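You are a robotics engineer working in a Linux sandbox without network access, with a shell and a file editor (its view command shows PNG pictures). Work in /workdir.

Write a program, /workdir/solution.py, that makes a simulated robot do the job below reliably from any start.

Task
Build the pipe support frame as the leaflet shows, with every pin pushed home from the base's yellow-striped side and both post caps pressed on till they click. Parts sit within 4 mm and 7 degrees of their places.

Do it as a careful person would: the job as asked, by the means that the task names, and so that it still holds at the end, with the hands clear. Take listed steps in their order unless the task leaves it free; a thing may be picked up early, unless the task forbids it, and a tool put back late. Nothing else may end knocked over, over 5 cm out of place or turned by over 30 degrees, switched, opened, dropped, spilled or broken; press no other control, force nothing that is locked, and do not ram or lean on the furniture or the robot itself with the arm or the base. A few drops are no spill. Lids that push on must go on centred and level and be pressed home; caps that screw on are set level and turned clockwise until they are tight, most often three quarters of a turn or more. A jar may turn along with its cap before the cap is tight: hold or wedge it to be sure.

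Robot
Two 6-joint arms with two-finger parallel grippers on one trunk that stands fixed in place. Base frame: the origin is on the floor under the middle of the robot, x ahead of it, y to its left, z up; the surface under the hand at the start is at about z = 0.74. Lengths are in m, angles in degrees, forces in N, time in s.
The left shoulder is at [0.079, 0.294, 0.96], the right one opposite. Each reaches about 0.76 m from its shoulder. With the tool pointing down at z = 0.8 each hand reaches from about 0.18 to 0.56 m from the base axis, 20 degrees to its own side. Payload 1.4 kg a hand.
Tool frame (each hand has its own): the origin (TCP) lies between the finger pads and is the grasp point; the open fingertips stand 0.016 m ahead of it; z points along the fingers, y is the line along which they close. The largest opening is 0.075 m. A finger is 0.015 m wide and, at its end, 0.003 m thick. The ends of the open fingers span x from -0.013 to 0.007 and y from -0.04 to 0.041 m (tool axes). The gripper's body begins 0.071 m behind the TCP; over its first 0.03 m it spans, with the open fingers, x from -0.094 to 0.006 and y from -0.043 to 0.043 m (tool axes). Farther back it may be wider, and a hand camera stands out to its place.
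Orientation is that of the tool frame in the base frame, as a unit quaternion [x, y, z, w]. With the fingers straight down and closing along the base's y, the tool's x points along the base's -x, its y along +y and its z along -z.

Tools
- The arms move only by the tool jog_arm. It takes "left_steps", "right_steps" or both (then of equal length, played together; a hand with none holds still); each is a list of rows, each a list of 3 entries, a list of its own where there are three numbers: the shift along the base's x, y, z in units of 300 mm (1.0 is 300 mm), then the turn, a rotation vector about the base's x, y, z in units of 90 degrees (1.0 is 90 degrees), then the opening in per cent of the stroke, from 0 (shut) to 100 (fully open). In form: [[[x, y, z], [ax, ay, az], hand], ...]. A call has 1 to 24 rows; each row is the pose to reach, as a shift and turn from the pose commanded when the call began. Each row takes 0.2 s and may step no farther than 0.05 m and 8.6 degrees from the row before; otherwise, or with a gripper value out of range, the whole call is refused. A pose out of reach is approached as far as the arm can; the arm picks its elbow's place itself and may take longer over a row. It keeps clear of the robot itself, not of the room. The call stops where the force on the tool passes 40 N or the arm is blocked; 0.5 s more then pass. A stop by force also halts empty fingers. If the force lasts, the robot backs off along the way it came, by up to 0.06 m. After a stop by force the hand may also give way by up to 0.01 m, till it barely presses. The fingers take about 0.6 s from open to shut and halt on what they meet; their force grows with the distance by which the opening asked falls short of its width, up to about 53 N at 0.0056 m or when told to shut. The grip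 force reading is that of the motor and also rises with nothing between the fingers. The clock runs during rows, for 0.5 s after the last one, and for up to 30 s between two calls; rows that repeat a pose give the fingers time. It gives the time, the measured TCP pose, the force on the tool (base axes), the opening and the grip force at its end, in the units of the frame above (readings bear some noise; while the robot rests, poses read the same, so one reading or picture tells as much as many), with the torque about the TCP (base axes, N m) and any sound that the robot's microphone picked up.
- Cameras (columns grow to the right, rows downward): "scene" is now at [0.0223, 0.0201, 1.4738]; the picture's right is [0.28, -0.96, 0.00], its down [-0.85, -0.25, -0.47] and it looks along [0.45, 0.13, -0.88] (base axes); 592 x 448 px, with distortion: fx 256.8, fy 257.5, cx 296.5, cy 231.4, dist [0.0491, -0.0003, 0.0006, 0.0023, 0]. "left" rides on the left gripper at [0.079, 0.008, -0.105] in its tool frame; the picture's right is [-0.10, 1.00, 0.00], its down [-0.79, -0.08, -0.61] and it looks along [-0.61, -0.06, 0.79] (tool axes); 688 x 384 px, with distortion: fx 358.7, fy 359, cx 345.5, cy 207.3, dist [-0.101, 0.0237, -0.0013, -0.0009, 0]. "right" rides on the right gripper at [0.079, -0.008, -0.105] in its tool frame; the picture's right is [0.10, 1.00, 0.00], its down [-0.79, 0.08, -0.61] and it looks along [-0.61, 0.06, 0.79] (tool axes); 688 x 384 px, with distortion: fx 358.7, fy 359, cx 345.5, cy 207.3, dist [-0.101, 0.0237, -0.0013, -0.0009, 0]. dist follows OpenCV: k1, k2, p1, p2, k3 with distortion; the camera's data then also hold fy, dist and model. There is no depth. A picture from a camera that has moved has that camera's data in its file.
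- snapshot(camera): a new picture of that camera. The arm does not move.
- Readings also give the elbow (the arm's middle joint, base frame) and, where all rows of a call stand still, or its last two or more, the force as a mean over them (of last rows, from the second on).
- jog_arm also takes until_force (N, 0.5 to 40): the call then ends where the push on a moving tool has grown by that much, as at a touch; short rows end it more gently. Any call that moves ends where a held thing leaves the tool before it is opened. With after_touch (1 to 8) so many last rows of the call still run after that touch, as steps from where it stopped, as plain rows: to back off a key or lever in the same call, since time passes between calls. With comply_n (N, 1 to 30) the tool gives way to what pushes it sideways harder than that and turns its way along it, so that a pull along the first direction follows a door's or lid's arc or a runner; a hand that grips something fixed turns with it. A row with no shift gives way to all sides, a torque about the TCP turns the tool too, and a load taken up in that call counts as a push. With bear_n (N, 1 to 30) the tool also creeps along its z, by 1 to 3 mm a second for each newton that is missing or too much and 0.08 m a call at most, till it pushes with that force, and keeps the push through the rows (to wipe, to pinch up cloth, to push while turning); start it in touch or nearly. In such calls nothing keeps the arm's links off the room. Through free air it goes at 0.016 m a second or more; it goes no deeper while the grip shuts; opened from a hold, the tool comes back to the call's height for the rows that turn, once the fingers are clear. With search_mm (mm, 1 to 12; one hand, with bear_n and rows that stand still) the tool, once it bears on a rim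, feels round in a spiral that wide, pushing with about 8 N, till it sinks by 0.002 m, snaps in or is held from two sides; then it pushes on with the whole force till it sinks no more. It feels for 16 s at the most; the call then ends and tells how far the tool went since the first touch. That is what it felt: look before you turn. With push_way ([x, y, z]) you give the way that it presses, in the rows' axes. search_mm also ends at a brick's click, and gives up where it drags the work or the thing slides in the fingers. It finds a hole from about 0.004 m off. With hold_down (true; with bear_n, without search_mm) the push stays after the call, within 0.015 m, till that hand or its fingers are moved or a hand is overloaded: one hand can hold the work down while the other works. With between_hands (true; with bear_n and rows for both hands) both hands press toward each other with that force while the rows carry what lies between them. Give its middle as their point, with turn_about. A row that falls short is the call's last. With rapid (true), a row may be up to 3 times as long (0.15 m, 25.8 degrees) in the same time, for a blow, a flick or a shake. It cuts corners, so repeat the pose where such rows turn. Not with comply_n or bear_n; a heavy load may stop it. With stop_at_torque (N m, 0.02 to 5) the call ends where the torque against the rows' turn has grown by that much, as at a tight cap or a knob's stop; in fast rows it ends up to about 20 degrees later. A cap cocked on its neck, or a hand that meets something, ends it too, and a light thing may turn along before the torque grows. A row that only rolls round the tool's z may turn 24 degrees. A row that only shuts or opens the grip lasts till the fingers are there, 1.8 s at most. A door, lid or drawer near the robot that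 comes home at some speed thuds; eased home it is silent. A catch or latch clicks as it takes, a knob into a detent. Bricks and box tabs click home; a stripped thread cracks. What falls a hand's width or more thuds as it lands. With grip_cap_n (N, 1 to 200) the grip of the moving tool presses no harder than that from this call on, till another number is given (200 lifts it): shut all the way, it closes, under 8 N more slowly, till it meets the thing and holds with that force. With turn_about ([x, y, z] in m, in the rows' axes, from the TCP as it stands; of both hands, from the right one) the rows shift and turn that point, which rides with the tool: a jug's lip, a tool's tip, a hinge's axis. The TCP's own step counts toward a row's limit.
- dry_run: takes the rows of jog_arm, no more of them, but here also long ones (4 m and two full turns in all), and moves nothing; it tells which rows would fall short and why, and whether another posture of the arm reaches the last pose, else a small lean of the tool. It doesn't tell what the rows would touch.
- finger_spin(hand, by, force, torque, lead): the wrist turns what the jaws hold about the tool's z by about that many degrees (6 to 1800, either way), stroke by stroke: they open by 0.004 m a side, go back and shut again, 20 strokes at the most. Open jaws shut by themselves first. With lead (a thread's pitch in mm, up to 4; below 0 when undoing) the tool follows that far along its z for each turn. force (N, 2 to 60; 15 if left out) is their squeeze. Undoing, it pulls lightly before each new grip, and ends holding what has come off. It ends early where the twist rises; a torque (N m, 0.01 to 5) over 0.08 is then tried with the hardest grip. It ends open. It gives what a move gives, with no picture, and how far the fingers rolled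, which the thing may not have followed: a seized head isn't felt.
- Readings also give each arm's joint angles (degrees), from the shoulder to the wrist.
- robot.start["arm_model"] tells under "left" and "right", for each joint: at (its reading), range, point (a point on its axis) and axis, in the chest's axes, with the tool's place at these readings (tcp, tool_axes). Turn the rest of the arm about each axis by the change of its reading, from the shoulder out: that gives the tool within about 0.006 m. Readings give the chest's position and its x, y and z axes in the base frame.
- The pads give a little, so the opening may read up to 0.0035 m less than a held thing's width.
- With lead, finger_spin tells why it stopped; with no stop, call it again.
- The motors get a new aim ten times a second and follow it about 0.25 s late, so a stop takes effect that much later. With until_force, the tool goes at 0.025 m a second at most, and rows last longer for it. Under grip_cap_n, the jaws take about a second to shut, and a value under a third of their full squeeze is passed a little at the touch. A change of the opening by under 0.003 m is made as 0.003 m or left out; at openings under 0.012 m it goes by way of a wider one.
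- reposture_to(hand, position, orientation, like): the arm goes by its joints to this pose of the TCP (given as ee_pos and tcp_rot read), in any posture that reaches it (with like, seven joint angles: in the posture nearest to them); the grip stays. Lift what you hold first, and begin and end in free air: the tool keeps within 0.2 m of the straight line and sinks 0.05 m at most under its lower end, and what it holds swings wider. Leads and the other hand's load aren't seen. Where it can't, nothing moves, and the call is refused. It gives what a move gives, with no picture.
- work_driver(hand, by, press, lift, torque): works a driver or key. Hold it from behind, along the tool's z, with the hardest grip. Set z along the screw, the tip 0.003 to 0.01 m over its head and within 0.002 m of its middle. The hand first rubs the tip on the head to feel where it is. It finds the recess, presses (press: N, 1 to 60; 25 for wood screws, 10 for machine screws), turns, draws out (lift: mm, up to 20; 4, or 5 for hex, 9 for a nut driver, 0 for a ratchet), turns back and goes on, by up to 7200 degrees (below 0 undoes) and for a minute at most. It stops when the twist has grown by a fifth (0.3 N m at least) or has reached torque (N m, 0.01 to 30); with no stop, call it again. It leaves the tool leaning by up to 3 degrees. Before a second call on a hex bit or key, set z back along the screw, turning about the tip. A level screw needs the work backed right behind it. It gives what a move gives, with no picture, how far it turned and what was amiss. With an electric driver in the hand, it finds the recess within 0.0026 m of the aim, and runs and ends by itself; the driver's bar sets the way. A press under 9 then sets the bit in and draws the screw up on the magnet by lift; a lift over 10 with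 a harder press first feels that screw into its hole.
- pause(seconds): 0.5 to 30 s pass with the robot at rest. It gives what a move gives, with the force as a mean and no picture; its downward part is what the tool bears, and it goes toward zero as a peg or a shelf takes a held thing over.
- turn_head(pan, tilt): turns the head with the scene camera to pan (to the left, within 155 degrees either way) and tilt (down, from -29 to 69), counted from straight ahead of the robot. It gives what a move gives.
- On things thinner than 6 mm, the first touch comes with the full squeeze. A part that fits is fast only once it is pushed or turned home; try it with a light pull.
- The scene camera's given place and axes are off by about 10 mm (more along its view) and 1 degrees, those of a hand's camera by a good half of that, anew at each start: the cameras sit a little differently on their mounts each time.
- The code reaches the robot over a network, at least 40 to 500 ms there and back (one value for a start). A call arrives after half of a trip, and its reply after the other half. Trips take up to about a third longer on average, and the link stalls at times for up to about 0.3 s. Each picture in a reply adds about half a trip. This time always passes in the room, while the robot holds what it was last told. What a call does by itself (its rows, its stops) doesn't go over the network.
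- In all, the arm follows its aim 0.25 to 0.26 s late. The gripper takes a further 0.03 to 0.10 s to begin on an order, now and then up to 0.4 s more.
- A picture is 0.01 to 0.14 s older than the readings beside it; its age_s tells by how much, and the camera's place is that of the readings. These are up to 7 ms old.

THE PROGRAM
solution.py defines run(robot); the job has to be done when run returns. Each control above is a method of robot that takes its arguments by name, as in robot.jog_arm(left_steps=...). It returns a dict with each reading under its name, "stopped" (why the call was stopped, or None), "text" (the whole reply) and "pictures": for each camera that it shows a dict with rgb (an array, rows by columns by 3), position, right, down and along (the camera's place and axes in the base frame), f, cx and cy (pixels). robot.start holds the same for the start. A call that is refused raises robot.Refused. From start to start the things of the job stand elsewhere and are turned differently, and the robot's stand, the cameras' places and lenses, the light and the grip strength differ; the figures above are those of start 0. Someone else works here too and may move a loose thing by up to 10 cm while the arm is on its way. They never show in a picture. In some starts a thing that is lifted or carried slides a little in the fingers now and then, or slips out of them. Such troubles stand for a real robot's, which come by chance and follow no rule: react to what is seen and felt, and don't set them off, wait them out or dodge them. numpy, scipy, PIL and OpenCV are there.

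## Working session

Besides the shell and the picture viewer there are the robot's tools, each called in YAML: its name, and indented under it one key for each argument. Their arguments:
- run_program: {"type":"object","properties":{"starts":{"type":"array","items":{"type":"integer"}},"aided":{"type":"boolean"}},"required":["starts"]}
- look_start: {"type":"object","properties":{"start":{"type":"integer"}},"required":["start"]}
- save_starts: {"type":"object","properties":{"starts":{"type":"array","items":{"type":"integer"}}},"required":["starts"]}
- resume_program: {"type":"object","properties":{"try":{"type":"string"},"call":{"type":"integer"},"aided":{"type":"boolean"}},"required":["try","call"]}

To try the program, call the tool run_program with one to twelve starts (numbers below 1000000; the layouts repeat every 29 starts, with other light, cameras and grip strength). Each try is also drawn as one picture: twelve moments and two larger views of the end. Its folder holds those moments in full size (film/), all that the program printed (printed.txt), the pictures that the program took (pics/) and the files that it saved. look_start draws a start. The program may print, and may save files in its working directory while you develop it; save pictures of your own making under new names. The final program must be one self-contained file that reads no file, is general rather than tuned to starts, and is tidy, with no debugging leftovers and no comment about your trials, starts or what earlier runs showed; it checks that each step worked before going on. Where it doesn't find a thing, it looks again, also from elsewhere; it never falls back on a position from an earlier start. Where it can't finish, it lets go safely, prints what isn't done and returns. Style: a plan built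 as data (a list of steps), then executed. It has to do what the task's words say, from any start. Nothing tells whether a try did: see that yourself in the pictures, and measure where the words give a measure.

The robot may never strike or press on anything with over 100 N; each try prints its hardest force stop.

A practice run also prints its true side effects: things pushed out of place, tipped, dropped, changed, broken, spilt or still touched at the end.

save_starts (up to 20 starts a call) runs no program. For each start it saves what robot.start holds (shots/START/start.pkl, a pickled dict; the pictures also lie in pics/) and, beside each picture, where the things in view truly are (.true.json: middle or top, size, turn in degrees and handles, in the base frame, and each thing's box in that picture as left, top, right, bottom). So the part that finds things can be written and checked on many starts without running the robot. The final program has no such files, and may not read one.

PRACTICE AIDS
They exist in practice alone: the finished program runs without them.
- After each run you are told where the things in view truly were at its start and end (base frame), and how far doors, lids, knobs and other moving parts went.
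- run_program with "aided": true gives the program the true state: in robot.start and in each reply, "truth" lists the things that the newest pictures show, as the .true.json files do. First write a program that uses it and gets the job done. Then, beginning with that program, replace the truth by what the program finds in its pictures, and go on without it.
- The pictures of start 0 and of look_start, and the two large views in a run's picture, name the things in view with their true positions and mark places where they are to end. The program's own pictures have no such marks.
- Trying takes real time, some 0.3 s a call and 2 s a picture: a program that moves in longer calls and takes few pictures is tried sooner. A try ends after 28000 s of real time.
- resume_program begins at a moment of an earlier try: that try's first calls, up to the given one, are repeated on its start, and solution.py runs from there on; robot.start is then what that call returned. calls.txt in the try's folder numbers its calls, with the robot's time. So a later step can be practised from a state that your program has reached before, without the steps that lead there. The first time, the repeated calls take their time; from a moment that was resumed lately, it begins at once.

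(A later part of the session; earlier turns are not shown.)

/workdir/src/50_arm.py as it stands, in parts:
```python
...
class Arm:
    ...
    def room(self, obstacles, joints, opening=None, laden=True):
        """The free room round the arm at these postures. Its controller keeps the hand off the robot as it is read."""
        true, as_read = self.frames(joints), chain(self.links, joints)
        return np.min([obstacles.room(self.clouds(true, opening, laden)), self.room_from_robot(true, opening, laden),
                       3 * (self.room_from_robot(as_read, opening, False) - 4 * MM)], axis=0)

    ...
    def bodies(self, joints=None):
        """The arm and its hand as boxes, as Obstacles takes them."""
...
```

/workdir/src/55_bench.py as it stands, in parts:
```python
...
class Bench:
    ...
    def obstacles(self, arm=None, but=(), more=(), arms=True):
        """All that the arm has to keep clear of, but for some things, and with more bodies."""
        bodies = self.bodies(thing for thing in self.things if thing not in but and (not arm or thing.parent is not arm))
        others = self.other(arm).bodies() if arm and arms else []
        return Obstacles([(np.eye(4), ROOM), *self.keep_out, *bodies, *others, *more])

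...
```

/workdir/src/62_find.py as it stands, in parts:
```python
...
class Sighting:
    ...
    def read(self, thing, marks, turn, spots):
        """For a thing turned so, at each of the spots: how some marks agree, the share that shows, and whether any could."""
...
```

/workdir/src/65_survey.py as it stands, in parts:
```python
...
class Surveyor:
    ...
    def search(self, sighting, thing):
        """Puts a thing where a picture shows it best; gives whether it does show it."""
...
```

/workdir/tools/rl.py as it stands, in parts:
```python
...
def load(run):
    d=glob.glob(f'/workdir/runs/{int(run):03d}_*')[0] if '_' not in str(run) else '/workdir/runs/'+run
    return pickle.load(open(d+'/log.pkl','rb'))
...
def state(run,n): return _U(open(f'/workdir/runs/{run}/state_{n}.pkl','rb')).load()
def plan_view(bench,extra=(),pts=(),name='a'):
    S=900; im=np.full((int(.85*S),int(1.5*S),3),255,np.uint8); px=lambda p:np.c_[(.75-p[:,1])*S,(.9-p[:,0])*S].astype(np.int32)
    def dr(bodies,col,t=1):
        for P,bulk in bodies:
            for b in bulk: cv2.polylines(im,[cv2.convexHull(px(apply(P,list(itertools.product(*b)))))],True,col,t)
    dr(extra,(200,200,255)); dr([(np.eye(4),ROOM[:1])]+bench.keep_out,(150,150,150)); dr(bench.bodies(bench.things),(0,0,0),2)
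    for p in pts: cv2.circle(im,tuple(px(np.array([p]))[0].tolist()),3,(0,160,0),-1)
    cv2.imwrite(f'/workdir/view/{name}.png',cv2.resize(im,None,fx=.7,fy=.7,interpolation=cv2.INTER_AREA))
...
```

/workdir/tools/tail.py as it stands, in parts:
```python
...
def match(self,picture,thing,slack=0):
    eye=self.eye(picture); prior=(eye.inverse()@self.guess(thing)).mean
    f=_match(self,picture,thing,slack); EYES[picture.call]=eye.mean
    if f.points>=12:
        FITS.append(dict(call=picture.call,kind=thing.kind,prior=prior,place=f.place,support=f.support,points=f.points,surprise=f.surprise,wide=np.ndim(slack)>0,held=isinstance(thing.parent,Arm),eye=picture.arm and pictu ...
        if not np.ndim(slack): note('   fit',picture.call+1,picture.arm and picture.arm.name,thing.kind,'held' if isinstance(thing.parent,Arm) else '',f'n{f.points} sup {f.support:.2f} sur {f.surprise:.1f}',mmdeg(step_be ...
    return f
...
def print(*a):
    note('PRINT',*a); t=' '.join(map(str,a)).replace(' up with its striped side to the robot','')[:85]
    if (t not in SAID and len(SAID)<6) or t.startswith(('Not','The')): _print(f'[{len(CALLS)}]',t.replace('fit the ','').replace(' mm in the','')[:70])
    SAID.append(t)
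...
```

```bash
cd /workdir; tools/n 023_start222 935 1060 | cut -c1-150 | head -90
```

```text
[943]   probe -> short 5.7 side [0.8 0.7 0. ]
[944]   lean -> 4 N read [1.8, -0.1, 8.4] off [ 1.2  0.1 -0.7 -0.1 -0.2 -0.2]
[945]   lean -> 8 N read [1.8, -0.5, 12.0] off [ 1.4 -0.8 -0.  -0.1 -0.  -0. ]
[946]   lean -> 12 N read [1.7, -0.2, 15.0] off [ 1.4 -1.   0.5 -0.   0.1 -0.1]
[947]   lean -> 16 N read [-2.4, 1.4, 15.6] off [ 2.   0.1  0.5  0.1  0.1 -0.1]
[948]   lean -> 20 N read [-2.5, 1.4, 21.0] off [ 1.7 -0.7  1.6  0.1  0.4 -0. ]
[949]   lean -> 24 N read [-3.4, 0.7, 22.9] off [ 3.2 -0.6  2.7  0.3  0.8 -0.1]
[950]   lean -> 28 N read [-2.5, 0.6, 24.0] off [ 4.1 -0.6  3.7  0.3  0.8 -0.3]
[951]   lean -> 32 N read [0.0, -0.2, 25.5] off [ 4.7 -0.9  5.2  0.4  1.1 -0.3]
[952]   lean -> 36 N read [0.4, -0.2, 29.0] off [ 5.4 -0.7  7.1  0.5  1.3 -0.3]
[953]   lean -> 40 N read [0.1, -0.2, 33.9] off [ 5.8 -0.5  7.7  0.7  1.8 -0.1]
[955] travel left [0.46, 0.155, 0.975]
[958] travel left [0.46, 0.156, 0.975]
[960] travel left [0.16, 0.5, 1.0]
[964] travel right [0.446, 0.127, 0.977]
[969] travel right [0.16, -0.5, 1.0]
[973] travel left [0.45, 0.156, 0.975]
[977] PRINT fit the cap on the left post: the cap on the left post isn't to be seen
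[978] travel left [0.16, 0.5, 1.0]
[981] mount ======== cap on the left post
[981] travel left [0.45, 0.157, 0.975]
[985]   MOVED cap [ -2.  -10.6  12.4  18.3  -4.3  -4.6]
[985]   inspect -> cap on the left post [19.8 12.7 21.3]
[985] PRINT fit the cap on the left post: the cap on the left post sits askew
[986] travel left [0.16, 0.5, 1.0]
[989] mount ======== cap on the left post
[989] take left cap cost 1.5 hold 14 [ 0.  0. 18.] lean 10 twin 1 cant 0 way 0
[989] travel left [0.41, 0.172, 1.018]
[991] PRINT fit the cap on the left post: a cap isn't where it was
[992] travel left [0.16, 0.5, 1.0]
[995]   search 995 cap new none [0.208, -0.456, 0.74] y0 t0 n143 sup 0.29 sur 2 col 0.54 sh 0.87 no | [0.212, -0.46, 0.763] y0 t180 n189 sup 0.28 sur 
[995] peer_at cap [0.443, 0.159, 0.953]
[995] travel left [0.359, 0.27, 1.093]
[997]   search 997 cap new none [0.184, -0.168, 0.74] y15 t0 n150 sup 0.39 sur 14 col 0.48 sh 0.87 no | [0.188, -0.176, 0.74] y75 t0 n150 sup 0.33 sur
[997] peer_at cap [0.443, 0.159, 0.953]
[997] travel left [0.367, 0.24, 1.032]
[999]   search 999 cap new none [0.454, -0.458, 0.758] y120 t90 n143 sup 0.50 sur 10 col 0.25 sh 1.00 no | [0.452, -0.46, 0.763] y0 t180 n176 sup 0.31
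[999] peer_at cap [0.443, 0.159, 0.953]
[999] travel left [0.371, 0.244, 1.032]
[1001]   search 1001 cap old none [0.772, -0.28, 0.758] y90 t90 n139 sup 0.71 sur 4 col 0.48 sh 1.00 no | [0.78, -0.272, 0.758] y135 t90 n97 sup 0.67 
[1001]   review cap [0.443, 0.159, 0.953] -1 -> -3 [-0.32  0.61]
[1001]   search 1001 cap new none [0.779, -0.284, 0.758] y105 t90 n124 sup 0.68 sur 4 col 0.63 sh 0.71 no | [0.754, -0.274, 0.758] y30 t90 n150 sup 0.
[1001] peer_at cap [0.443, 0.159, 0.953]
[1001] travel left [0.323, 0.271, 1.054]
[1003]   search 1003 cap new FOUND c0 [0.818, -0.242, 0.758] y60 t90 n103 sup 0.84 sur 27 col 0.60 sh 0.38 no | [0.834, -0.214, 0.758] y-120 t90 n120 
[1003] peer_at cap [0.841, -0.205, 0.75]
[1003] travel left [0.16, 0.5, 1.0]
[1004] travel right [0.699, -0.305, 0.843]
[1007]   search 1007 cap old none [0.844, -0.044, 0.763] y45 t180 n119 sup 0.24 sur 5 col 0.83 sh 0.68 no | [0.836, -0.056, 0.763] y45 t180 n121 sup 0
[1007]   review cap [0.841, -0.205, 0.75] 0 -> -2 [0.04 1.  ]
[1007]   search 1007 cap new none [0.844, -0.044, 0.763] y45 t180 n119 sup 0.24 sur 5 col 0.83 sh 0.68 no | [0.836, -0.056, 0.763] y45 t180 n121 sup 0
[1007] peer_at cap [0.841, -0.205, 0.75]
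[1007] travel right [0.721, -0.227, 0.823]
[1009]   search 1009 cap old none [0.826, -0.07, 0.758] y120 t90 n142 sup 0.28 sur 5 col 0.76 sh 1.00 no | [0.842, -0.066, 0.758] y120 t90 n135 sup 0.
[1009]   review cap [0.841, -0.205, 0.75] -2 -> -4 [-0.19  1.  ]
[1009]   search 1009 cap new none [0.826, -0.07, 0.758] y120 t90 n142 sup 0.28 sur 5 col 0.76 sh 1.00 no | [0.842, -0.066, 0.758] y120 t90 n135 sup 0.
[1009] peer_at cap [0.841, -0.205, 0.75]
[1009] travel right [0.717, -0.199, 0.833]
[1011]   search 1011 cap new none [0.827, -0.076, 0.758] y105 t90 n175 sup 0.30 sur 9 col 0.35 sh 1.00 no | [0.788, -0.06, 0.74] y0 t0 n164 sup 0.30 s
[1011] peer_at cap [0.792, 0.52, 0.74]
[1011] travel right [0.16, -0.5, 1.0]
[1013] travel left [0.643, 0.452, 0.841]
[1015]   search 1015 cap new none [0.764, 0.344, 0.74] y75 t0 n124 sup 0.32 sur 3 col 0.43 sh 1.00 no | [0.752, 0.344, 0.74] y75 t0 n124 sup 0.33 sur 
[1015] peer_at cap [0.612, 0.52, 0.74]
[1015] travel left [0.562, 0.45, 0.846]
[1017]   search 1017 cap new none [0.656, 0.372, 0.74] y15 t0 n113 sup 0.25 sur 3 col 0.31 sh 0.90 no | [0.668, 0.364, 0.763] y0 t180 n116 sup 0.18 su
[1017] peer_at cap [0.432, 0.52, 0.74]
[1017] travel left [0.438, 0.516, 0.879]
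[1019]   search 1019 cap new none [0.172, 0.264, 0.758] y-45 t90 n143 sup 0.21 sur 5 col 1.00 sh 0.80 no | [0.172, 0.276, 0.758] y-45 t90 n81 sup 0.40
[1019] peer_at cap [0.252, 0.52, 0.74]
[1019] travel left [0.256, 0.526, 0.879]
[1021]   search 1021 cap new none [0.183, 0.364, 0.758] y105 t90 n21 sup 0.89 sur 6 col 1.00 sh 0.12 no | [0.176, 0.396, 0.763] y15 t180 n32 sup 0.79 
[1021] peer_at cap [0.792, 0.3, 0.74]
[1021] travel left [0.638, 0.358, 0.841]
[1024]   search 1024 cap new none [0.764, 0.34, 0.74] y15 t0 n161 sup 0.31 sur 3 col 0.36 sh 0.93 no | [0.756, 0.344, 0.74] y0 t0 n156 sup 0.28 sur 6 
[1024] peer_at cap [0.612, 0.3, 0.74]
[1024] travel left [0.568, 0.398, 0.82]
[1027]   search 1027 cap new none [0.76, 0.352, 0.74] y60 t0 n165 sup 0.28 sur 13 col 0.26 sh 1.00 no | [0.66, 0.328, 0.758] y45 t90 n67 sup 0.19 sur 
[1027] peer_at cap [0.432, 0.3, 0.74]
[1027] travel left [0.44, 0.327, 0.876]
[1029]   search 1029 cap new none [0.19, 0.194, 0.758] y120 t90 n129 sup 0.36 sur 2 col 1.00 sh 0.80 no | [0.174, 0.21, 0.758] y-60 t90 n109 sup 0.35 
[1029] peer_at cap [0.252, 0.3, 0.74]
[1029] travel left [0.261, 0.326, 0.876]
[1031]   search 1031 cap new none [0.174, 0.214, 0.758] y-30 t90 n129 sup 0.36 sur 4 col 0.55 sh 0.90 no | [0.198, 0.226, 0.758] y150 t90 n165 sup 0.3
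[1031] peer_at cap [0.792, 0.08, 0.74]
[1031] peer_at cap [0.612, 0.08, 0.74]
[1031] travel left [0.529, 0.131, 0.911]
[1036]   search 1036 cap new none [0.566, -0.102, 0.758] y120 t90 n117 sup 0.34 sur 4 col 0.73 sh 0.90 no | [0.592, -0.084, 0.74] y30 t0 n122 sup 0.20
[1036] peer_at cap [0.432, 0.08, 0.74]
[1036] travel left [0.354, 0.138, 0.911]
```

```bash
cd /workdir; tools/n 023_start222 868 943 all| grep -v "fit .* \(base\|post\) " | cut -c1-130 | head -50; cat > /tmp/a.py <<'E'
from rl import *
L=load('023_start222'); C=L['calls']
for i in range(860,1000):
    if C[i][0]=='snapshot':
        t=[(np.round(t['centre'],3).tolist(),t['tilt']) for t in C[i][2]['truth'] if t['name']=='post cap' and t['centre'][1]>0]
        print(i+1,C[i][1]['camera'],t)
E
tools/py /tmp/a.py
```

```text
[869]   probe -> short -0.4 side [ 0.4 -0.2 -0. ]
[871] travel right [0.384, 0.022, 0.987]
[873]    fit 873 right bar  n254 sup 0.86 sur 1.4 [-0.6 -0.5 -0.1  0.   0.  -0.1]
[873]    fit 873 right cradle  n164 sup 0.89 sur 0.4 [-0.6  0.3 -0.3 -0.3 -0.2 -0.6]
[873]   inspect -> cradle on the upper crossbar [-0.3  0.6  0.7]
[873] mount ======== cap on the left post
[873] take left cap cost 1.1 hold 11 [ 0.  0. 18.] lean 20 twin 2 cant 0 way 0
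[873] travel right [0.16, -0.5, 1.0]
[875] travel left [0.354, 0.193, 0.811]
[880]    fit 880 left cap  n72 sup 0.94 sur 0.4 [-0.3  0.6  0.1  0.   0.  -0.3]
[883]    fit 883 left cap  n72 sup 0.90 sur 0.4 [ 0.3 -0.2 -0.2 -0.   0.   0. ]
[889]      truth-belief cap [-5.  3. -0.] tilt 0 0.2 yaw -127.0 -126.6
[889]    fit 889 left cap held n70 sup 0.91 sur 0.5 [-0.3  0.  -0.5  0.   0.2  0.3]
[889] travel left [0.454, 0.157, 0.978]
[893]      truth-belief cap [-6.  1. -0.] tilt 2 0.7 yaw 82.0 83.1
[893]    fit 893 left cap held n69 sup 0.86 sur 1.3 [ 0.1 -0.1 -0.9  0.1  0.3 -0.1]
[895]      truth-belief cap [-7.  1.  0.] tilt 2 0.2 yaw 83.0 83.4
[895]    fit 895 left cap held n69 sup 0.82 sur 0.6 [ 0.   0.  -0.5  0.2  0.3 -0. ]
[895]   doubts_at_mouth -> [0.65]
[895] travel right [0.301, 0.103, 1.034]
[901]      truth-belief cap [-6.  2.  0.] tilt 2 0.3 yaw 83.0 83.4
[902]      truth-belief cap [-6.  2.  0.] tilt 2 0.3 yaw 83.0 83.4
[902]    fit 901 right cap held n88 sup 0.70 sur 1.4 [ 0.8 -0.   0.3  0.1 -0.6 -0.1]
[902]    fit 902 left cap held n68 sup 0.85 sur 0.6 [-0.1 -0.1 -0.4  0.1  0.2  0. ]
[902]   doubts_at_mouth -> [0.47]
[918]   probe -> short -0.4 side [-0.4  0.1  0. ]
[918] travel right [0.16, -0.5, 1.0]
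[922] travel left [0.457, 0.169, 0.967]
[925]    fit 925 left cap  n104 sup 0.84 sur 0.5 [ 0.3  0.   1.  -0.2 -0.7  0.5]
[925]   inspect -> cap on the left post [1.  0.2 0.8]
[926] travel left [0.453, 0.158, 0.99]
[943]   probe -> short 5.7 side [0.8 0.7 0. ]
873 right [([0.358, 0.209, 0.751], 0)]
880 left [([0.358, 0.209, 0.751], 0)]
883 left [([0.358, 0.209, 0.751], 0)]
889 left [([0.347, 0.194, 0.827], 0)]
893 left [([0.448, 0.157, 0.968], 2)]
895 left [([0.447, 0.157, 0.962], 2)]
901 right [([0.447, 0.157, 0.961], 2)]
902 left [([0.447, 0.157, 0.961], 2)]
925 left [([0.448, 0.156, 0.946], 0)]
958 left [([0.447, 0.16, 0.953], 18)]
960 left [([0.447, 0.16, 0.953], 18)]
969 right [([0.447, 0.16, 0.953], 18)]
977 left [([0.447, 0.16, 0.953], 18)]
981 scene [([0.447, 0.16, 0.953], 18)]
985 left [([0.447, 0.16, 0.953], 18)]
989 scene [([0.447, 0.16, 0.953], 18)]
991 left [([0.447, 0.16, 0.953], 18)]
995 scene [([0.447, 0.16, 0.953], 18)]
997 left [([0.447, 0.16, 0.953], 18)]
999 left [([0.447, 0.16, 0.953], 18)]
```

```bash
cd /workdir; tools/n 023_start219 120 160 | grep -v search | cut -c1-200 | tail -22; grep "search.* pin" runs/023_start219/notes.txt | sed -n '5,12p' | cut -c1-150; echo; tools/n 023_start215 612 632 all | cut -c1-130| head -14; echo; tools/n 023_start220 495 530 all| cut -c1-130 | head -14; echo;  tools/n 023_start221 735 760 all| cut -c1-130 | head -14
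```

```text
[122]   probe -> short 1.4 side [ 0.1 -0.5  0. ]
[126] haul ======== [0.455, -0.008, 0.74] 88 to [0.43, -0.101, 0.74] -0
[126] travel left [0.16, 0.5, 1.0]
[127] travel left [0.454, 0.092, 0.824]
[132] travel right [0.451, -0.11, 0.827]
[144] !! ['stopped in row 3 (left hand): the force on the tool passed its limit at 40 N (the readings are from after the stop); the commanded pose is now the measured one
[146]   felt -> [0.428, -0.094, -289.724]
[151] PRINT set the base up with its striped side to the robot: stopped in row 3 (left hand): the force on the tool passed its limit at 40 N (the readings are from after 
[152] travel left [0.16, 0.5, 1.0]
[157] travel right [0.16, -0.5, 1.0]
[160]   review pin [0.382, 0.202, 0.754] 1 -> -1 [-0.68  0.96]
[160]   review pin [0.382, 0.202, 0.754] -1 -> -2 [-0.68  0.96]
[160] peer_at pin [0.382, 0.202, 0.754]
[160] travel left [0.366, 0.268, 0.946]
[6]   search 6 pin new FOUND c0 [0.394, 0.187, 0.763] y1 t0 n215 sup 0.84 sur 1 col 0.96 sh 1.00 ok | [0.393, 0.239, 0.763] y1 t0 n226 sup 0.80 sur 1 
[6]   search 6 pin new FOUND c0 [0.393, 0.24, 0.763] y1 t0 n226 sup 0.80 sur 1 col 0.96 sh 1.00 ok
[45]   search 45 pin old FOUND c1 [0.393, -0.317, 0.763] y-0 t0 n220 sup 0.77 sur 2 col 0.95 sh 1.00 ok
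[45]   search 45 pin old FOUND c1 [0.393, -0.369, 0.763] y-0 t0 n225 sup 0.75 sur 2 col 0.94 sh 1.00 ok
[49]   search 49 pin old FOUND c1 [0.392, -0.422, 0.763] y-0 t0 n224 sup 0.66 sur 4 col 0.99 sh 0.97 ok
[52]   search 52 pin old FOUND c1 [0.393, 0.183, 0.763] y-0 t0 n142 sup 0.76 sur 2 col 0.90 sh 0.50 ok | [0.388, 0.196, 0.759] y-40 t15 n139 sup 0.69 
[56]   search 56 pin old FOUND c1 [0.392, 0.287, 0.763] y-0 t0 n223 sup 0.76 sur 1 col 0.94 sh 1.00 ok | [0.391, 0.183, 0.763] y-0 t0 n226 sup 0.73 su
[56]   search 56 pin old FOUND c1 [0.391, 0.235, 0.763] y-0 t0 n221 sup 0.77 sur 1 col 0.94 sh 0.94 ok | [0.391, 0.183, 0.763] y-0 t0 n226 sup 0.73 su

[614]    fit 614 right cradle  n184 sup 0.78 sur 2.6 [ 1.1  1.  -0.2 -0.  -0.1  0. ]
[625]      truth-belief cradle [-7.  3. -1.] tilt 1 0.7 yaw -17.0 -17.2
[625]    fit 625 right cradle held n139 sup 0.75 sur 3.1 [ 0.4  0.5  1.3 -0.  -0.7  0.2]
[625] set_down cradle [0.59, -0.26, 0.74]
[625] travel right [0.586, -0.264, 0.787]
[626] PRINT fit the cradle on the lower crossbar: the right hand stops short
[627] set_down cradle [0.59, -0.26, 0.74]
[627] travel right [0.586, -0.264, 0.787]
[629]      truth-belief cradle [-5. -1. -1.] tilt 4 3.5 yaw -47.0 -46.1
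[629]    fit 629 right cradle held n139 sup 0.89 sur 0.2 [ 0.   0.   0.1  0.1 -0.  -0.1]

[497]    fit 497 left base  n168 sup 0.66 sur 0.8 [ 1.  -0.4 -0.2 -0.   0.1  0.1]
[497]    fit 497 left post  n57 sup 0.67 sur 5.4 [ 0.7  0.3 -0.9  0.   0.  -0.2]
[497]    fit 497 left post  n178 sup 0.74 sur 3.8 [-0.6 -0.5  0.2  0.1  0.  -0.2]
[497]    fit 497 left bar  n325 sup 0.87 sur 0.8 [-0.1 -0.2 -0.8 -1.6  0.  -0. ]
[497]   inspect -> lower crossbar [-0.4  0.3  1.6]
[497] mount ======== cradle on the lower crossbar
[497] take left cradle cost 2.8 hold 41 [ 0.  0. 27.] lean 0 twin 1 cant 0 way 0
[497] travel left [0.489, 0.447, 0.823]
[500]    fit 500 left cradle  n184 sup 0.92 sur 0.9 [-0.5  0.8  0.5  0.1  0.  -0.1]
[503]    fit 503 left cradle  n184 sup 0.01 sur 0.1 [ 0.2  0.1 -0.   0.  -0.  -0. ]
[511] PRINT fit the cradle on the lower crossbar: the cradle isn't between the fingers
[512] travel left [0.16, 0.5, 1.0]
[515]   review cradle [0.489, 0.447, 0.74] 1 -> -1 [-0.33  1.  ]
[515]   search 515 cradle new FOUND c0 [0.428, 0.512, 0.74] y45 t0 n212 sup 0.79 sur 1 col 1.00 sh 1.00 ok | [0.428, 0.512, 0.74] 

[736]    fit 736 left base  n34 sup 0.72 sur 0.7 [-0.2  0.9 -0.   0.   0.1  0.1]
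[736]    fit 736 left post  n109 sup 0.76 sur 1.3 [-0.1 -1.1 -0.   0.1  0.1  0.5]
[736]    fit 736 left post  n106 sup 0.72 sur 2.4 [-0.2 -0.9 -0.   0.1  0.  -0.3]
[736]    fit 736 left bar  n315 sup 0.78 sur 1.5 [ 0.2 -0.5 -1.5 -1.1 -0.1 -0.3]
[736]   inspect -> upper crossbar [-0.3  0.3  1.2]
[736] mount ======== cradle on the upper crossbar
[736] take right cradle cost 3.8 hold 12 [ 0.  0. 20.] lean 10 twin 0 cant 1 way 0
[736] travel left [0.16, 0.5, 1.0]
[740] travel right [0.618, -0.344, 0.815]
[743]    fit 743 right cradle  n174 sup 0.88 sur 1.9 [ 0.4  1.7  0.3 -0.   0.1 -0.1]
[746]    fit 746 right cradle  n174 sup 0.87 sur 0.5 [-0.3 -0.2  0.3 -0.   0.1 -0. ]
[754]      truth-belief cradle [-1.  2.  0.] tilt 3 8.6 yaw -80.0 99.0
[754]    fit 754 right cradle held n153 sup 0.81 sur 18.3 [-0.1  1.2  2.2  4.9  0.4  1. ]
[754] PRINT fit the cradle on the upper crossbar: the cradle sits badly in the fingers
```

```bash
cd /workdir; cat > /tmp/a.py <<'E'
from rl import *
C=load('023_start215')['calls']
for i in (623,625,626,627):
    n,k,r=C[i]
    if n=='jog_arm': print(i,len(k['right_steps']),np.round(np.array(k['right_steps'][-1][0])*300),np.round(np.array(k['right_steps'][-1][1])*90),r['right_ee_pos'],r['right_joint angles'],r['right_wrist_force'],[l for l in r['text'].split('\n') if 'reach' in l or 'short' in l])
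C=load('023_start219')['calls']
for i in range(141,147):
    n,k,r=C[i]
    if n in('jog_arm','pause'): print(i,len(k.get('left_steps',[])),r['left_ee_pos'],r['left_wrist_force'],r['right_ee_pos'],r['right_wrist_force'],r['left_joint angles'],r['right_joint angles'])
B=state('023_start219',145)[0] if os.path.exists('runs/023_start219/state_145.pkl') else None
print(glob.glob('runs/023_start219/state*'))
import re
bad=tot=0
for f in glob.glob('runs/02[023]*/notes.txt'):
    N=open(f).read().split('\n')
    for i,l in enumerate(N):
        m=re.match(r'\[\d+\] take (\w+) (\w+)',l)
        if m:
            fits=[]
            for x in N[i+1:i+9]:
                if 'held' in x or 'PRINT' in x: break
                q=re.search(r'fit \d+ \w+ '+m[2]+r'  n(\d+) sup (\S+) sur (\S+)',x)
                if q: fits.append((int(q[1]),float(q[2]),float(q[3])))
            if len(fits)>=2:
                tot+=1
                if fits[-1][1]<.55 or fits[-1][2]>30: print(f[5:17],l[:30],fits)
print(tot)
E
tools/py /tmp/a.py; grep -E "search.* pin|review pin" runs/023_start219/notes.txt | sed -n '13,20p' | cut -c1-190
```

```text
623 7 [-11. -37.  46.] [ 0. -0. -0.] [0.6111, -0.2564, 0.8186] [-3.2, 75.1, 0.0, 24.5, 71.6, 50.3, -71.5] [5.4, -0.7, -1.0] []
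625 5 [-30.  -8. -32.] [ -0.   1. -28.] [0.5945, -0.2633, 0.7959] [-2.9, 49.6, 0.0, 82.7, 16.8, 58.1, -39.9] [2.8, -0.4, 0.3] []
[58]   review pin [0.387, -0.419, 0.766] 1 -> -1 [-0.48  0.92]
[58]   search 58 pin new FOUND c1 [0.391, 0.181, 0.763] y-0 t0 n197 sup 0.76 sur 1 col 0.98 sh 1.00 ok
[160]   review pin [0.382, 0.202, 0.754] 1 -> -1 [-0.68  0.96]
[160]   search 160 pin new FOUND c0 [0.387, -0.424, 0.763] y-0 t0 n225 sup 0.87 sur 1 col 1.00 sh 1.00 ok
[160]   review pin [0.382, 0.202, 0.754] -1 -> -2 [-0.68  0.96]
[164]   search 164 pin old none 
[164]   review pin [0.382, 0.202, 0.754] -2 -> -4 [-0.72  0.88]
[167]   search 167 pin old FOUND c1 [0.388, -0.424, 0.763] y-0 t0 n211 sup 0.82 sur 1 col 0.92 sh 1.00 okTraceback (most recent call last):
  File "/tmp/a.py", line 5, in <module>
    if n=='jog_arm': print(i,len(k['right_steps']),np.round(np.array(k['right_steps'][-1][0])*300),np.round(np.array(k['right_steps'][-1][1])*90),r['right_ee_pos'],r['right_joint angles'],r['right_wrist_force'],[l for l in r['text'].split('\n') if 'reach' in l or 'short' in l])
                                 ~^^^^^^^^^^^^^^^
KeyError: 'right_steps'
```

```bash
cd /workdir; sed -i 's/for i in (623,625,626,627)/for i in (623,625)/' /tmp/a.py; tools/py /tmp/a.py | tail -n +3; tools/n 023_start219 49 60 all | grep -E "pin|peer" | cut -c1-220; grep "^626\|^ *626" runs/023_start215/calls.txt | cut -c1-300
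```

```text
141 0 [0.4552, 0.087, 0.7945] [-1.4, 1.7, 0.3] [0.456, -0.1099, 0.7899] [-2.2, 0.0, 0.1] [33.8, 30.6, 0.0, 121.7, -13.6, 111.1, 24.6] [26.6, 47.0, 0.0, 81.3, 47.9, 79.0, -63.6]
142 22 [0.4513, 0.0017, 0.7904] [-6.7, 2.6, 8.8] [0.4055, -0.1929, 0.7858] [9.0, 1.8, -5.4] [41.1, 37.8, 0.0, 108.4, -6.8, 106.3, 19.7] [18.1, 31.7, 0.0, 109.6, 32.7, 79.1, -58.4]
143 22 [0.4585, -0.0009, 0.7912] [3.7, -2.4, 0.0] [0.3965, -0.1918, 0.7854] [-7.8, -1.5, 0.1] [40.1, 38.5, 0.0, 107.4, -7.6, 103.5, 16.4] [18.5, 31.0, 0.0, 110.9, 32.4, 79.2, -54.5]
144 0 [0.4585, -0.001, 0.7911] [3.5, -1.0, 0.4] [0.3965, -0.1919, 0.7854] [-6.4, -1.9, 0.5] [40.1, 38.5, 0.0, 107.4, -7.6, 103.4, 16.3] [18.5, 31.0, 0.0, 110.9, 32.4, 79.2, -54.5]
145 0 [0.4585, -0.001, 0.7911] [2.8, -1.9, 0.0] [0.3965, -0.1919, 0.7854] [-6.9, -1.0, 0.9] [40.1, 38.5, 0.0, 107.4, -7.6, 103.4, 16.3] [18.5, 31.0, 0.0, 110.9, 32.4, 79.2, -54.5]
146 3 [0.4573, -0.0015, 0.7924] [8.6, -3.3, -0.9] [0.3972, -0.191, 0.787] [-7.4, -3.6, -5.5] [40.5, 37.8, 0.0, 110.0, -11.7, 104.2, 16.5] [19.3, 31.9, 0.0, 108.9, 34.8, 80.8, -54.0]
['runs/023_start219/state_146.pkl']
022_start203 [766] take left cap cost 1.0 h [(104, 0.04, 1.0), (93, 0.08, 7.6)]
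022_start208 [855] take left cap cost 1.0 h [(118, 0.85, 0.3), (120, 0.5, 1.5)]
023_start220 [497] take left cradle cost 2. [(184, 0.92, 0.9), (184, 0.01, 0.1)]
023_start215 [537] take right bar cost 2.6  [(164, 0.09, 0.6), (150, 0.14, 6.7)]
023_start222 [817] take right cradle cost 0 [(158, 0.07, 6.6), (138, 0.17, 6.3)]
023_start222 [989] take left cap cost 1.5 h [(118, 0.38, 2.0), (118, 0.4, 7.1)]
023_start221 [306] take right pin cost 4.3  [(152, 0.5, 3.1), (98, 0.33, 2.5)]
023_start223 [727] take right bar cost 1.7  [(242, 0.07, 2.3), (270, 0.17, 20.0)]
310
[49]    fit 49 right pin  n188 sup 0.70 sur 5.7 [-0.2  1.7  1.8  0.  -0.2 -0.1]
[49]    fit 49 right pin  n222 sup 0.68 sur 2.4 [-0.3  0.9  1.4  0.   0.2 -0.4]
[49]   search 49 pin old FOUND c1 [0.392, -0.422, 0.763] y-0 t0 n224 sup 0.66 sur 4 col 0.99 sh 0.97 ok
[49] peer_at post [0.353, 0.065, 0.74]
[52]   search 52 pin old FOUND c1 [0.393, 0.183, 0.763] y-0 t0 n142 sup 0.76 sur 2 col 0.90 sh 0.50 ok | [0.388, 0.196, 0.759] y-40 t15 n139 sup 0.69 sur 5 col 0.88 sh 0.
[52] peer_at pin [0.393, 0.235, 0.763]
[56]    fit 56 left pin  n208 sup 0.28 sur 8.4 [  8.4 -18.3   6.9  -0.6  -1.   -2.4]
[56]   search 56 pin old FOUND c1 [0.392, 0.287, 0.763] y-0 t0 n223 sup 0.76 sur 1 col 0.94 sh 1.00 ok | [0.391, 0.183, 0.763] y-0 t0 n226 sup 0.73 sur 1 col 0.98 sh 0.99
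[56]   search 56 pin old FOUND c1 [0.391, 0.235, 0.763] y-0 t0 n221 sup 0.77 sur 1 col 0.94 sh 0.94 ok | [0.391, 0.183, 0.763] y-0 t0 n226 sup 0.73 sur 1 col 0.95 sh 1.00
[56] peer_at bar [0.244, 0.249, 0.74]
[58]    fit 58 left pin  n180 sup 0.18 sur 4.2 [ 1.3 -1.3 -1.8  0.  -0.2  0.4]
[58]    fit 58 left pin  n39 sup 0.86 sur 2.6 [ 0.6 -1.8 -1.1 -0.  -0.5  0.5]
[58]    fit 58 left pin  n114 sup 0.33 sur 0.4 [ 0.2 -0.1  0.3 -0.  -0.   0. ]
[58]    fit 58 left pin  n46 sup 0.41 sur 15.1 [-12.6  22.4  -8.2   1.7   3.9  10.1]
[58]    fit 58 left pin  n183 sup 0.74 sur 2.2 [ 0.6 -0.9 -0.5 -0.  -0.5  0.9]
[58]   review pin [0.387, -0.419, 0.766] 1 -> -1 [-0.48  0.92]
[58]   search 58 pin new FOUND c1 [0.391, 0.181, 0.763] y-0 t0 n197 sup 0.76 sur 1 col 0.98 sh 1.00 ok
[58] peer_at cap [0.548, 0.336, 0.74]
[60]    fit 60 left pin  n36 sup 0.87 sur 2.0 [-0.2  0.8  0.   0.  -0.1  0.3]
[60]    fit 60 left pin  n39 sup 0.85 sur 1.0 [-0.1 -0.5 -0.3  0.   0.1  0.1]
[60]    fit 60 left pin  n43 sup 0.79 sur 1.3 [-0.2 -0.6 -0.5  0.   0.2 -0. ]
[60] peer_at cap [0.547, 0.335, 0.74]
626 1094.3 s jog_arm
```

```bash
cd /workdir; cat > /tmp/a.py <<'E'
from rl import *
C=load('023_start219')['calls']
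for i in (142,143):
    n,k,r=C[i]
    for s in('left','right'): print(i,s,[(np.round(np.array(x[0])*300).tolist(),round(x[1][2]*90,1)) for x in k[s+'_steps'][:5:2]+k[s+'_steps'][-1:]])
    print(r['time_s'],r['text'][:330].replace('\n',' | '))
B=state('023_start219',146)[0]; b=B.bench
plan_view(b,extra=[x for a in b.arms for x in a.bodies()])
for a in b.arms: print(a.name,a.room(b.obstacles(a,[B.base]),a.joints[None])*1000, a.room(b.obstacles(a,[B.base],arms=False),a.joints[None])*1000)
C=load('023_start215')['calls']
print(C[625][2]['text'][:400]); print([(np.round(np.array(x[0])*300).tolist(),np.round(np.array(x[1])*90).tolist()) for x in C[625][1]['right_steps']])
print(C[624][2].get('right_joint angles'),C[623][2]['text'][:300])
E
tools/py /tmp/a.py
```

```text
142 left [([-2.0, -6.0, 0.0], -0.2), ([-5.0, -18.0, 0.0], -0.2), ([-8.0, -30.0, 0.0], -0.2), ([5.0, -98.0, 2.0], -17.8)]
142 right [([-2.0, -6.0, -0.0], -0.3), ([-6.0, -18.0, -0.0], -0.3), ([-9.0, -29.0, -0.0], -0.3), ([-57.0, -87.0, -0.0], -17.8)]
347.4 time_s: 347.4 | left_ee_pos: [0.4513, 0.0017, 0.7904] | left_tcp_rot: [0.124, 0.922, -0.059, 0.363] | left_wrist_force: [-6.7, 2.6, 8.8] | left_ft_torque: [-0.17, 0.05, 0.66] | left_width: 0.0394 | left_gripper_force: 59.1 | left_joint angles: [41.1, 37.8, 0.0, 108.4, -6.8, 106.3, 19.7] | left_elbow: [0.1971, 0.1798, 1.1689] | right_ee_pos: [0.40
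143 left [([5.0, -2.0, 0.0], -2.9), ([14.0, -5.0, 0.0], -8.8), ([23.0, -10.0, 1.0], -14.6), ([71.0, -80.0, 0.0], -64.3)]
143 right [([-5.0, 2.0, 0.0], -2.9), ([-14.0, 6.0, 0.0], -8.7), ([-24.0, 11.0, 0.0], -14.5), ([-69.0, 83.0, 2.0], -64.2)]
348.6 time_s: 348.6 | left_ee_pos: [0.4585, -0.0009, 0.7912] | left_tcp_rot: [0.151, 0.917, -0.071, 0.363] | left_wrist_force: [3.7, -2.4, 0.0] | left_ft_torque: [0.33, 0.33, -0.15] | left_width: 0.0389 | left_gripper_force: 59.0 | left_joint angles: [40.1, 38.5, 0.0, 107.4, -7.6, 103.5, 16.4] | left_elbow: [0.201, 0.181, 1.1671] | right_ee_pos: [0.396
left [28.6] [28.6]
right [29.6] [29.6]
time_s: 1094.3
left_ee_pos: [0.1588, 0.4938, 1.0027]
left_tcp_rot: [-0.481, 0.874, 0.052, 0.056]
left_wrist_force: [-0.1, 0.3, -0.2]
left_ft_torque: [0.02, -0.01, -0.01]
left_width: 0.0751
left_gripper_force: 0.1
left_joint angles: [-61.0, -10.1, 0.0, 107.7, 73.7, 91.7, -3.5]
left_elbow: [0.047, 0.2769, 1.22]
right_ee_pos: [0.5945, -0.2633, 0.7959]
right_tcp_rot: [-0.363, 0.856, 0.153, 0.335]
righ
[([3.0, -3.0, -8.0], [-1.0, 0.0, -5.0]), ([2.0, -5.0, -15.0], [-1.0, 1.0, -11.0]), ([-4.0, -6.0, -22.0], [-1.0, 1.0, -16.0]), ([-15.0, -7.0, -28.0], [-1.0, 1.0, -22.0]), ([-30.0, -8.0, -32.0], [-0.0, 1.0, -28.0])]
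None time_s: 1091.6
left_ee_pos: [0.1588, 0.4938, 1.0027]
left_tcp_rot: [-0.481, 0.874, 0.052, 0.056]
left_wrist_force: [-0.3, 1.2, 0.5]
left_ft_torque: [0.0, 0.03, -0.02]
left_width: 0.0751
left_gripper_force: 0.2
left_joint angles: [-61.0, -10.1, 0.0, 107.7, 73.7, 91.7, -3.5]
left_elbow: [0.047, 0.2769
```

View /workdir/view/a.png

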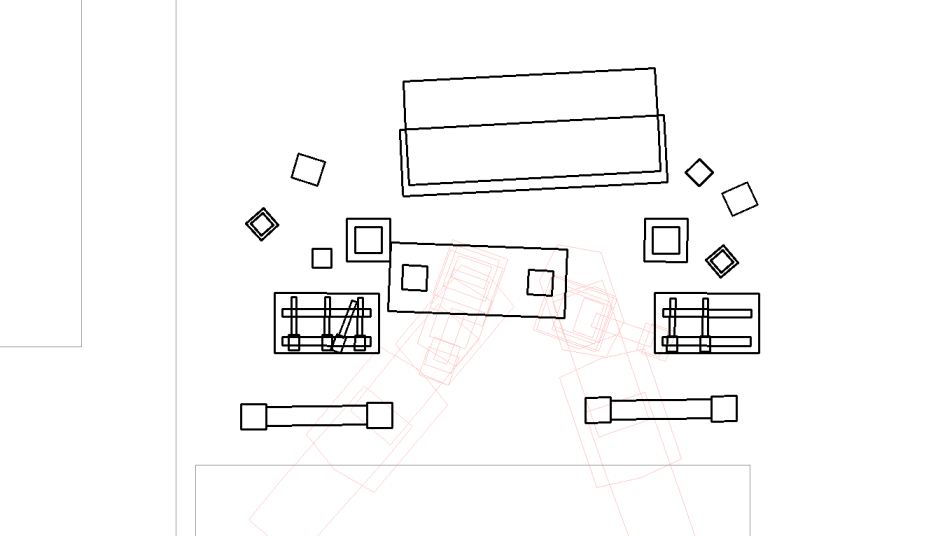

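```bash
cd /workdir; grep -E "holder" runs/023_start216/notes.txt | grep -v "take\|set_down" | cut -c1-200 | head -8; echo; tools/n 023_start223 0 110 | grep -E "search|review|peer" | grep -v "pin\|rack" | cut -c1-160 | awk 'NR<=34'
```

```text
[6]   search 6 holder new FOUND c0 [0.508, 0.324, 0.74] y0 t0 n204 sup 0.64 sur 7 col 0.56 sh 1.00 ok | [0.52, 0.312, 0.74] y-3 t0 n203 sup 0.64 sur 8 col 0.53 sh 1.00 ok
[6]   search 6 holder new FOUND c0 [0.52, -0.156, 0.74] y0 t0 n221 sup 0.57 sur 8 col 0.52 sh 1.00 ok | [0.508, -0.152, 0.74] y0 t0 n222 sup 0.56 sur 11 col 0.45 sh 1.00 ok
[51]   search 51 holder old FOUND c1 [0.516, 0.32, 0.74] y-3 t0 n223 sup 0.56 sur 17 col 0.41 sh 1.00 ok | [0.528, 0.324, 0.74] y-3 t0 n223 sup 0.56 sur 31 col 0.41 sh 1.00 ok
[53]    fit 53 left holder  n174 sup 0.59 sur 0.9 [ 0.1  0.4  0.2  0.   0.  -0.1]
[55]    fit 55 left holder  n202 sup 0.56 sur 4.7 [-0.   1.3 -0.8 -0.   0.  -0. ]
[57] peer_at holder [0.52, -0.16, 0.74]
[62]    fit 62 right holder  n73 sup 0.61 sur 14.2 [-0.9  0.8  2.7  0.1 -0.2  0.1]
[62]   search 62 holder old FOUND c1 [0.524, -0.148, 0.74] y-3 t0 n201 sup 0.65 sur 18 col 0.44 sh 0.98 ok | [0.544, -0.148, 0.74] y3 t0 n204 sup 0.59 sur 12 col 0.46 sh 1.00 ok

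[6]   search 6 leaflet new FOUND c1 [0.552, 0.016, 0.74] y6 t20 n240 sup 0.82 sur 9 col 0.98 sh 1.00 ok | [0.56, 0.016, 0.74] y3 t20 n240 sup 0.82 sur 8 col 0.9
[6]   search 6 base new FOUND c0 [0.368, -0.016, 0.74] y-100 t0 n567 sup 0.69 sur 3 col 0.98 sh 1.00 ok | [0.36, -0.024, 0.74] y-105 t0 n567 sup 0.69 sur 3 col 
[6]   search 6 post new FOUND c0 [0.496, 0.348, 0.74] y39 t0 n336 sup 0.77 sur 7 col 0.76 sh 1.00 ok | [0.488, 0.352, 0.74] y52 t0 n336 sup 0.77 sur 8 col 0.76 
[6]   search 6 post new FOUND c0 [0.335, 0.267, 0.751] y176 t45 n335 sup 0.48 sur 3 col 0.43 sh 0.93 no | [0.198, 0.269, 0.892] y-152 t135 n29 sup 0.64 sur 12 c
[6]   search 6 bar new FOUND c0 [0.232, 0.232, 0.74] y84 t0 n393 sup 0.81 sur 12 col 0.96 sh 0.93 ok | [0.228, 0.228, 0.74] y88 t0 n393 sup 0.80 sur 13 col 0.96
[6]   search 6 bar new FOUND c0 [0.212, -0.308, 0.74] y88 t0 n404 sup 0.77 sur 4 col 0.86 sh 0.88 ok | [0.216, -0.308, 0.74] y92 t0 n404 sup 0.77 sur 4 col 0.86
[6]   search 6 holder new FOUND c0 [0.46, 0.232, 0.74] y-3 t0 n216 sup 0.62 sur 8 col 0.65 sh 1.00 ok | [0.464, -0.24, 0.74] y0 t0 n216 sup 0.62 sur 7 col 0.56 
[6]   search 6 holder new FOUND c0 [0.464, -0.24, 0.74] y0 t0 n216 sup 0.62 sur 7 col 0.56 sh 1.00 ok | [0.464, -0.228, 0.74] y3 t0 n216 sup 0.62 sur 12 col 0.5
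[6]   search 6 cradle new FOUND c0 [0.508, -0.136, 0.74] y120 t0 n215 sup 0.83 sur 2 col 1.00 sh 1.00 ok | [0.42, 0.184, 0.74] y60 t0 n215 sup 0.81 sur 1 col 1.
[6]   search 6 cradle new FOUND c0 [0.412, 0.184, 0.74] y45 t0 n215 sup 0.81 sur 8 col 1.00 sh 1.00 ok | [0.416, 0.176, 0.74] y75 t0 n215 sup 0.81 sur 10 col 1.
[6]   search 6 cap new FOUND c0 [0.484, 0.096, 0.74] y0 t0 n117 sup 0.97 sur 2 col 0.75 sh 1.00 ok | [0.484, 0.092, 0.74] y30 t0 n118 sup 0.97 sur 3 col 0.75 sh
[6]   search 6 cap new FOUND c0 [0.272, -0.172, 0.74] y15 t0 n129 sup 0.94 sur 3 col 0.79 sh 0.93 ok | [0.32, -0.444, 0.74] y45 t0 n118 sup 0.90 sur 1 col 0.66 
[46]   search 46 cradle old FOUND c1 [0.512, -0.144, 0.74] y105 t0 n215 sup 0.88 sur 1 col 1.00 sh 0.92 ok | [0.504, -0.148, 0.74] y90 t0 n215 sup 0.88 sur 11 c
[46]   search 46 cap old none [0.256, -0.5, 0.74] y0 t0 n119 sup 0.34 sur 9 col 0.84 sh 1.00 no | [0.268, -0.5, 0.74] y0 t0 n119 sup 0.33 sur 9 col 0.82 sh 1.00
[46]   review cap [0.279, -0.181, 0.74] 0 -> -2 [-0.27  0.9 ]
[46]   search 46 cap new none [0.256, -0.5, 0.74] y0 t0 n119 sup 0.34 sur 9 col 0.84 sh 1.00 no | [0.268, -0.5, 0.74] y0 t0 n119 sup 0.33 sur 9 col 0.82 sh 1.00
[46] peer_at cap [0.279, -0.181, 0.74]
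[48]   search 48 cap old FOUND c1 [0.32, -0.448, 0.74] y45 t0 n111 sup 0.85 sur 2 col 0.81 sh 0.90 ok | [0.324, -0.456, 0.74] y15 t0 n112 sup 0.85 sur 9 col 0.8
[48] peer_at bar [0.216, -0.308, 0.74]
[50]   search 50 bar old FOUND c1 [0.216, -0.308, 0.74] y88 t0 n378 sup 0.86 sur 3 col 0.81 sh 1.00 ok | [0.212, -0.308, 0.74] y92 t0 n380 sup 0.86 sur 5 col 0.
[50] peer_at holder [0.464, -0.246, 0.74]
[52]   search 52 base old FOUND c1 [0.368, -0.024, 0.74] y-105 t0 n330 sup 0.81 sur 2 col 0.63 sh 0.83 ok | [0.368, -0.04, 0.74] y-100 t0 n331 sup 0.81 sur 6 co
[52]   search 52 holder old FOUND c1 [0.464, -0.248, 0.74] y0 t0 n203 sup 0.69 sur 3 col 0.72 sh 1.00 ok | [0.476, -0.248, 0.74] y0 t0 n203 sup 0.69 sur 7 col 0
[52] peer_at cap [0.489, 0.088, 0.74]
[54]   review post [0.331, 0.318, 0.746] 0 -> -1 [-0.33  0.85]
[54]   search 54 post new FOUND c0 [0.326, 0.376, 0.806] y-80 t105 n15 sup 0.88 sur 1 col 0.41 sh 0.76 no | [0.321, 0.552, 0.754] y-88 t75 n31 sup 0.74 sur 5 co
[54]   search 54 bar old FOUND c1 [0.24, 0.22, 0.74] y88 t0 n396 sup 0.70 sur 2 col 0.73 sh 0.90 ok | [0.244, 0.224, 0.74] y92 t0 n396 sup 0.69 sur 7 col 0.73 s
[54]   search 54 cap old FOUND c1 [0.488, 0.088, 0.74] y0 t0 n164 sup 0.76 sur 1 col 0.72 sh 0.93 ok | [0.488, 0.092, 0.74] y75 t0 n164 sup 0.76 sur 5 col 0.72 
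[54] peer_at cradle [0.427, 0.176, 0.74]
[58]   search 58 holder old FOUND c1 [0.464, 0.216, 0.74] y3 t0 n169 sup 0.69 sur 18 col 0.38 sh 0.92 ok | [0.452, 0.216, 0.74] y0 t0 n170 sup 0.70 sur 30 col 0
[58]   search 58 cradle old FOUND c1 [0.42, 0.172, 0.74] y60 t0 n180 sup 0.89 sur 1 col 1.00 sh 1.00 ok | [0.416, 0.172, 0.74] y30 t0 n180 sup 0.89 sur 8 col 1.
[60]   search 60 post old none [0.399, 0.388, 0.753] y-144 t60 n241 sup 0.24 sur 4 col 0.96 sh 0.35 no | [0.392, 0.198, 0.755] y136 t90 n286 sup 0.25 sur 4 col 
[60]   review post [0.329, 0.317, 0.746] -1 -> -3 [-0.31  0.81]
[60] peer_at post [0.328, 0.409, 0.808]
```

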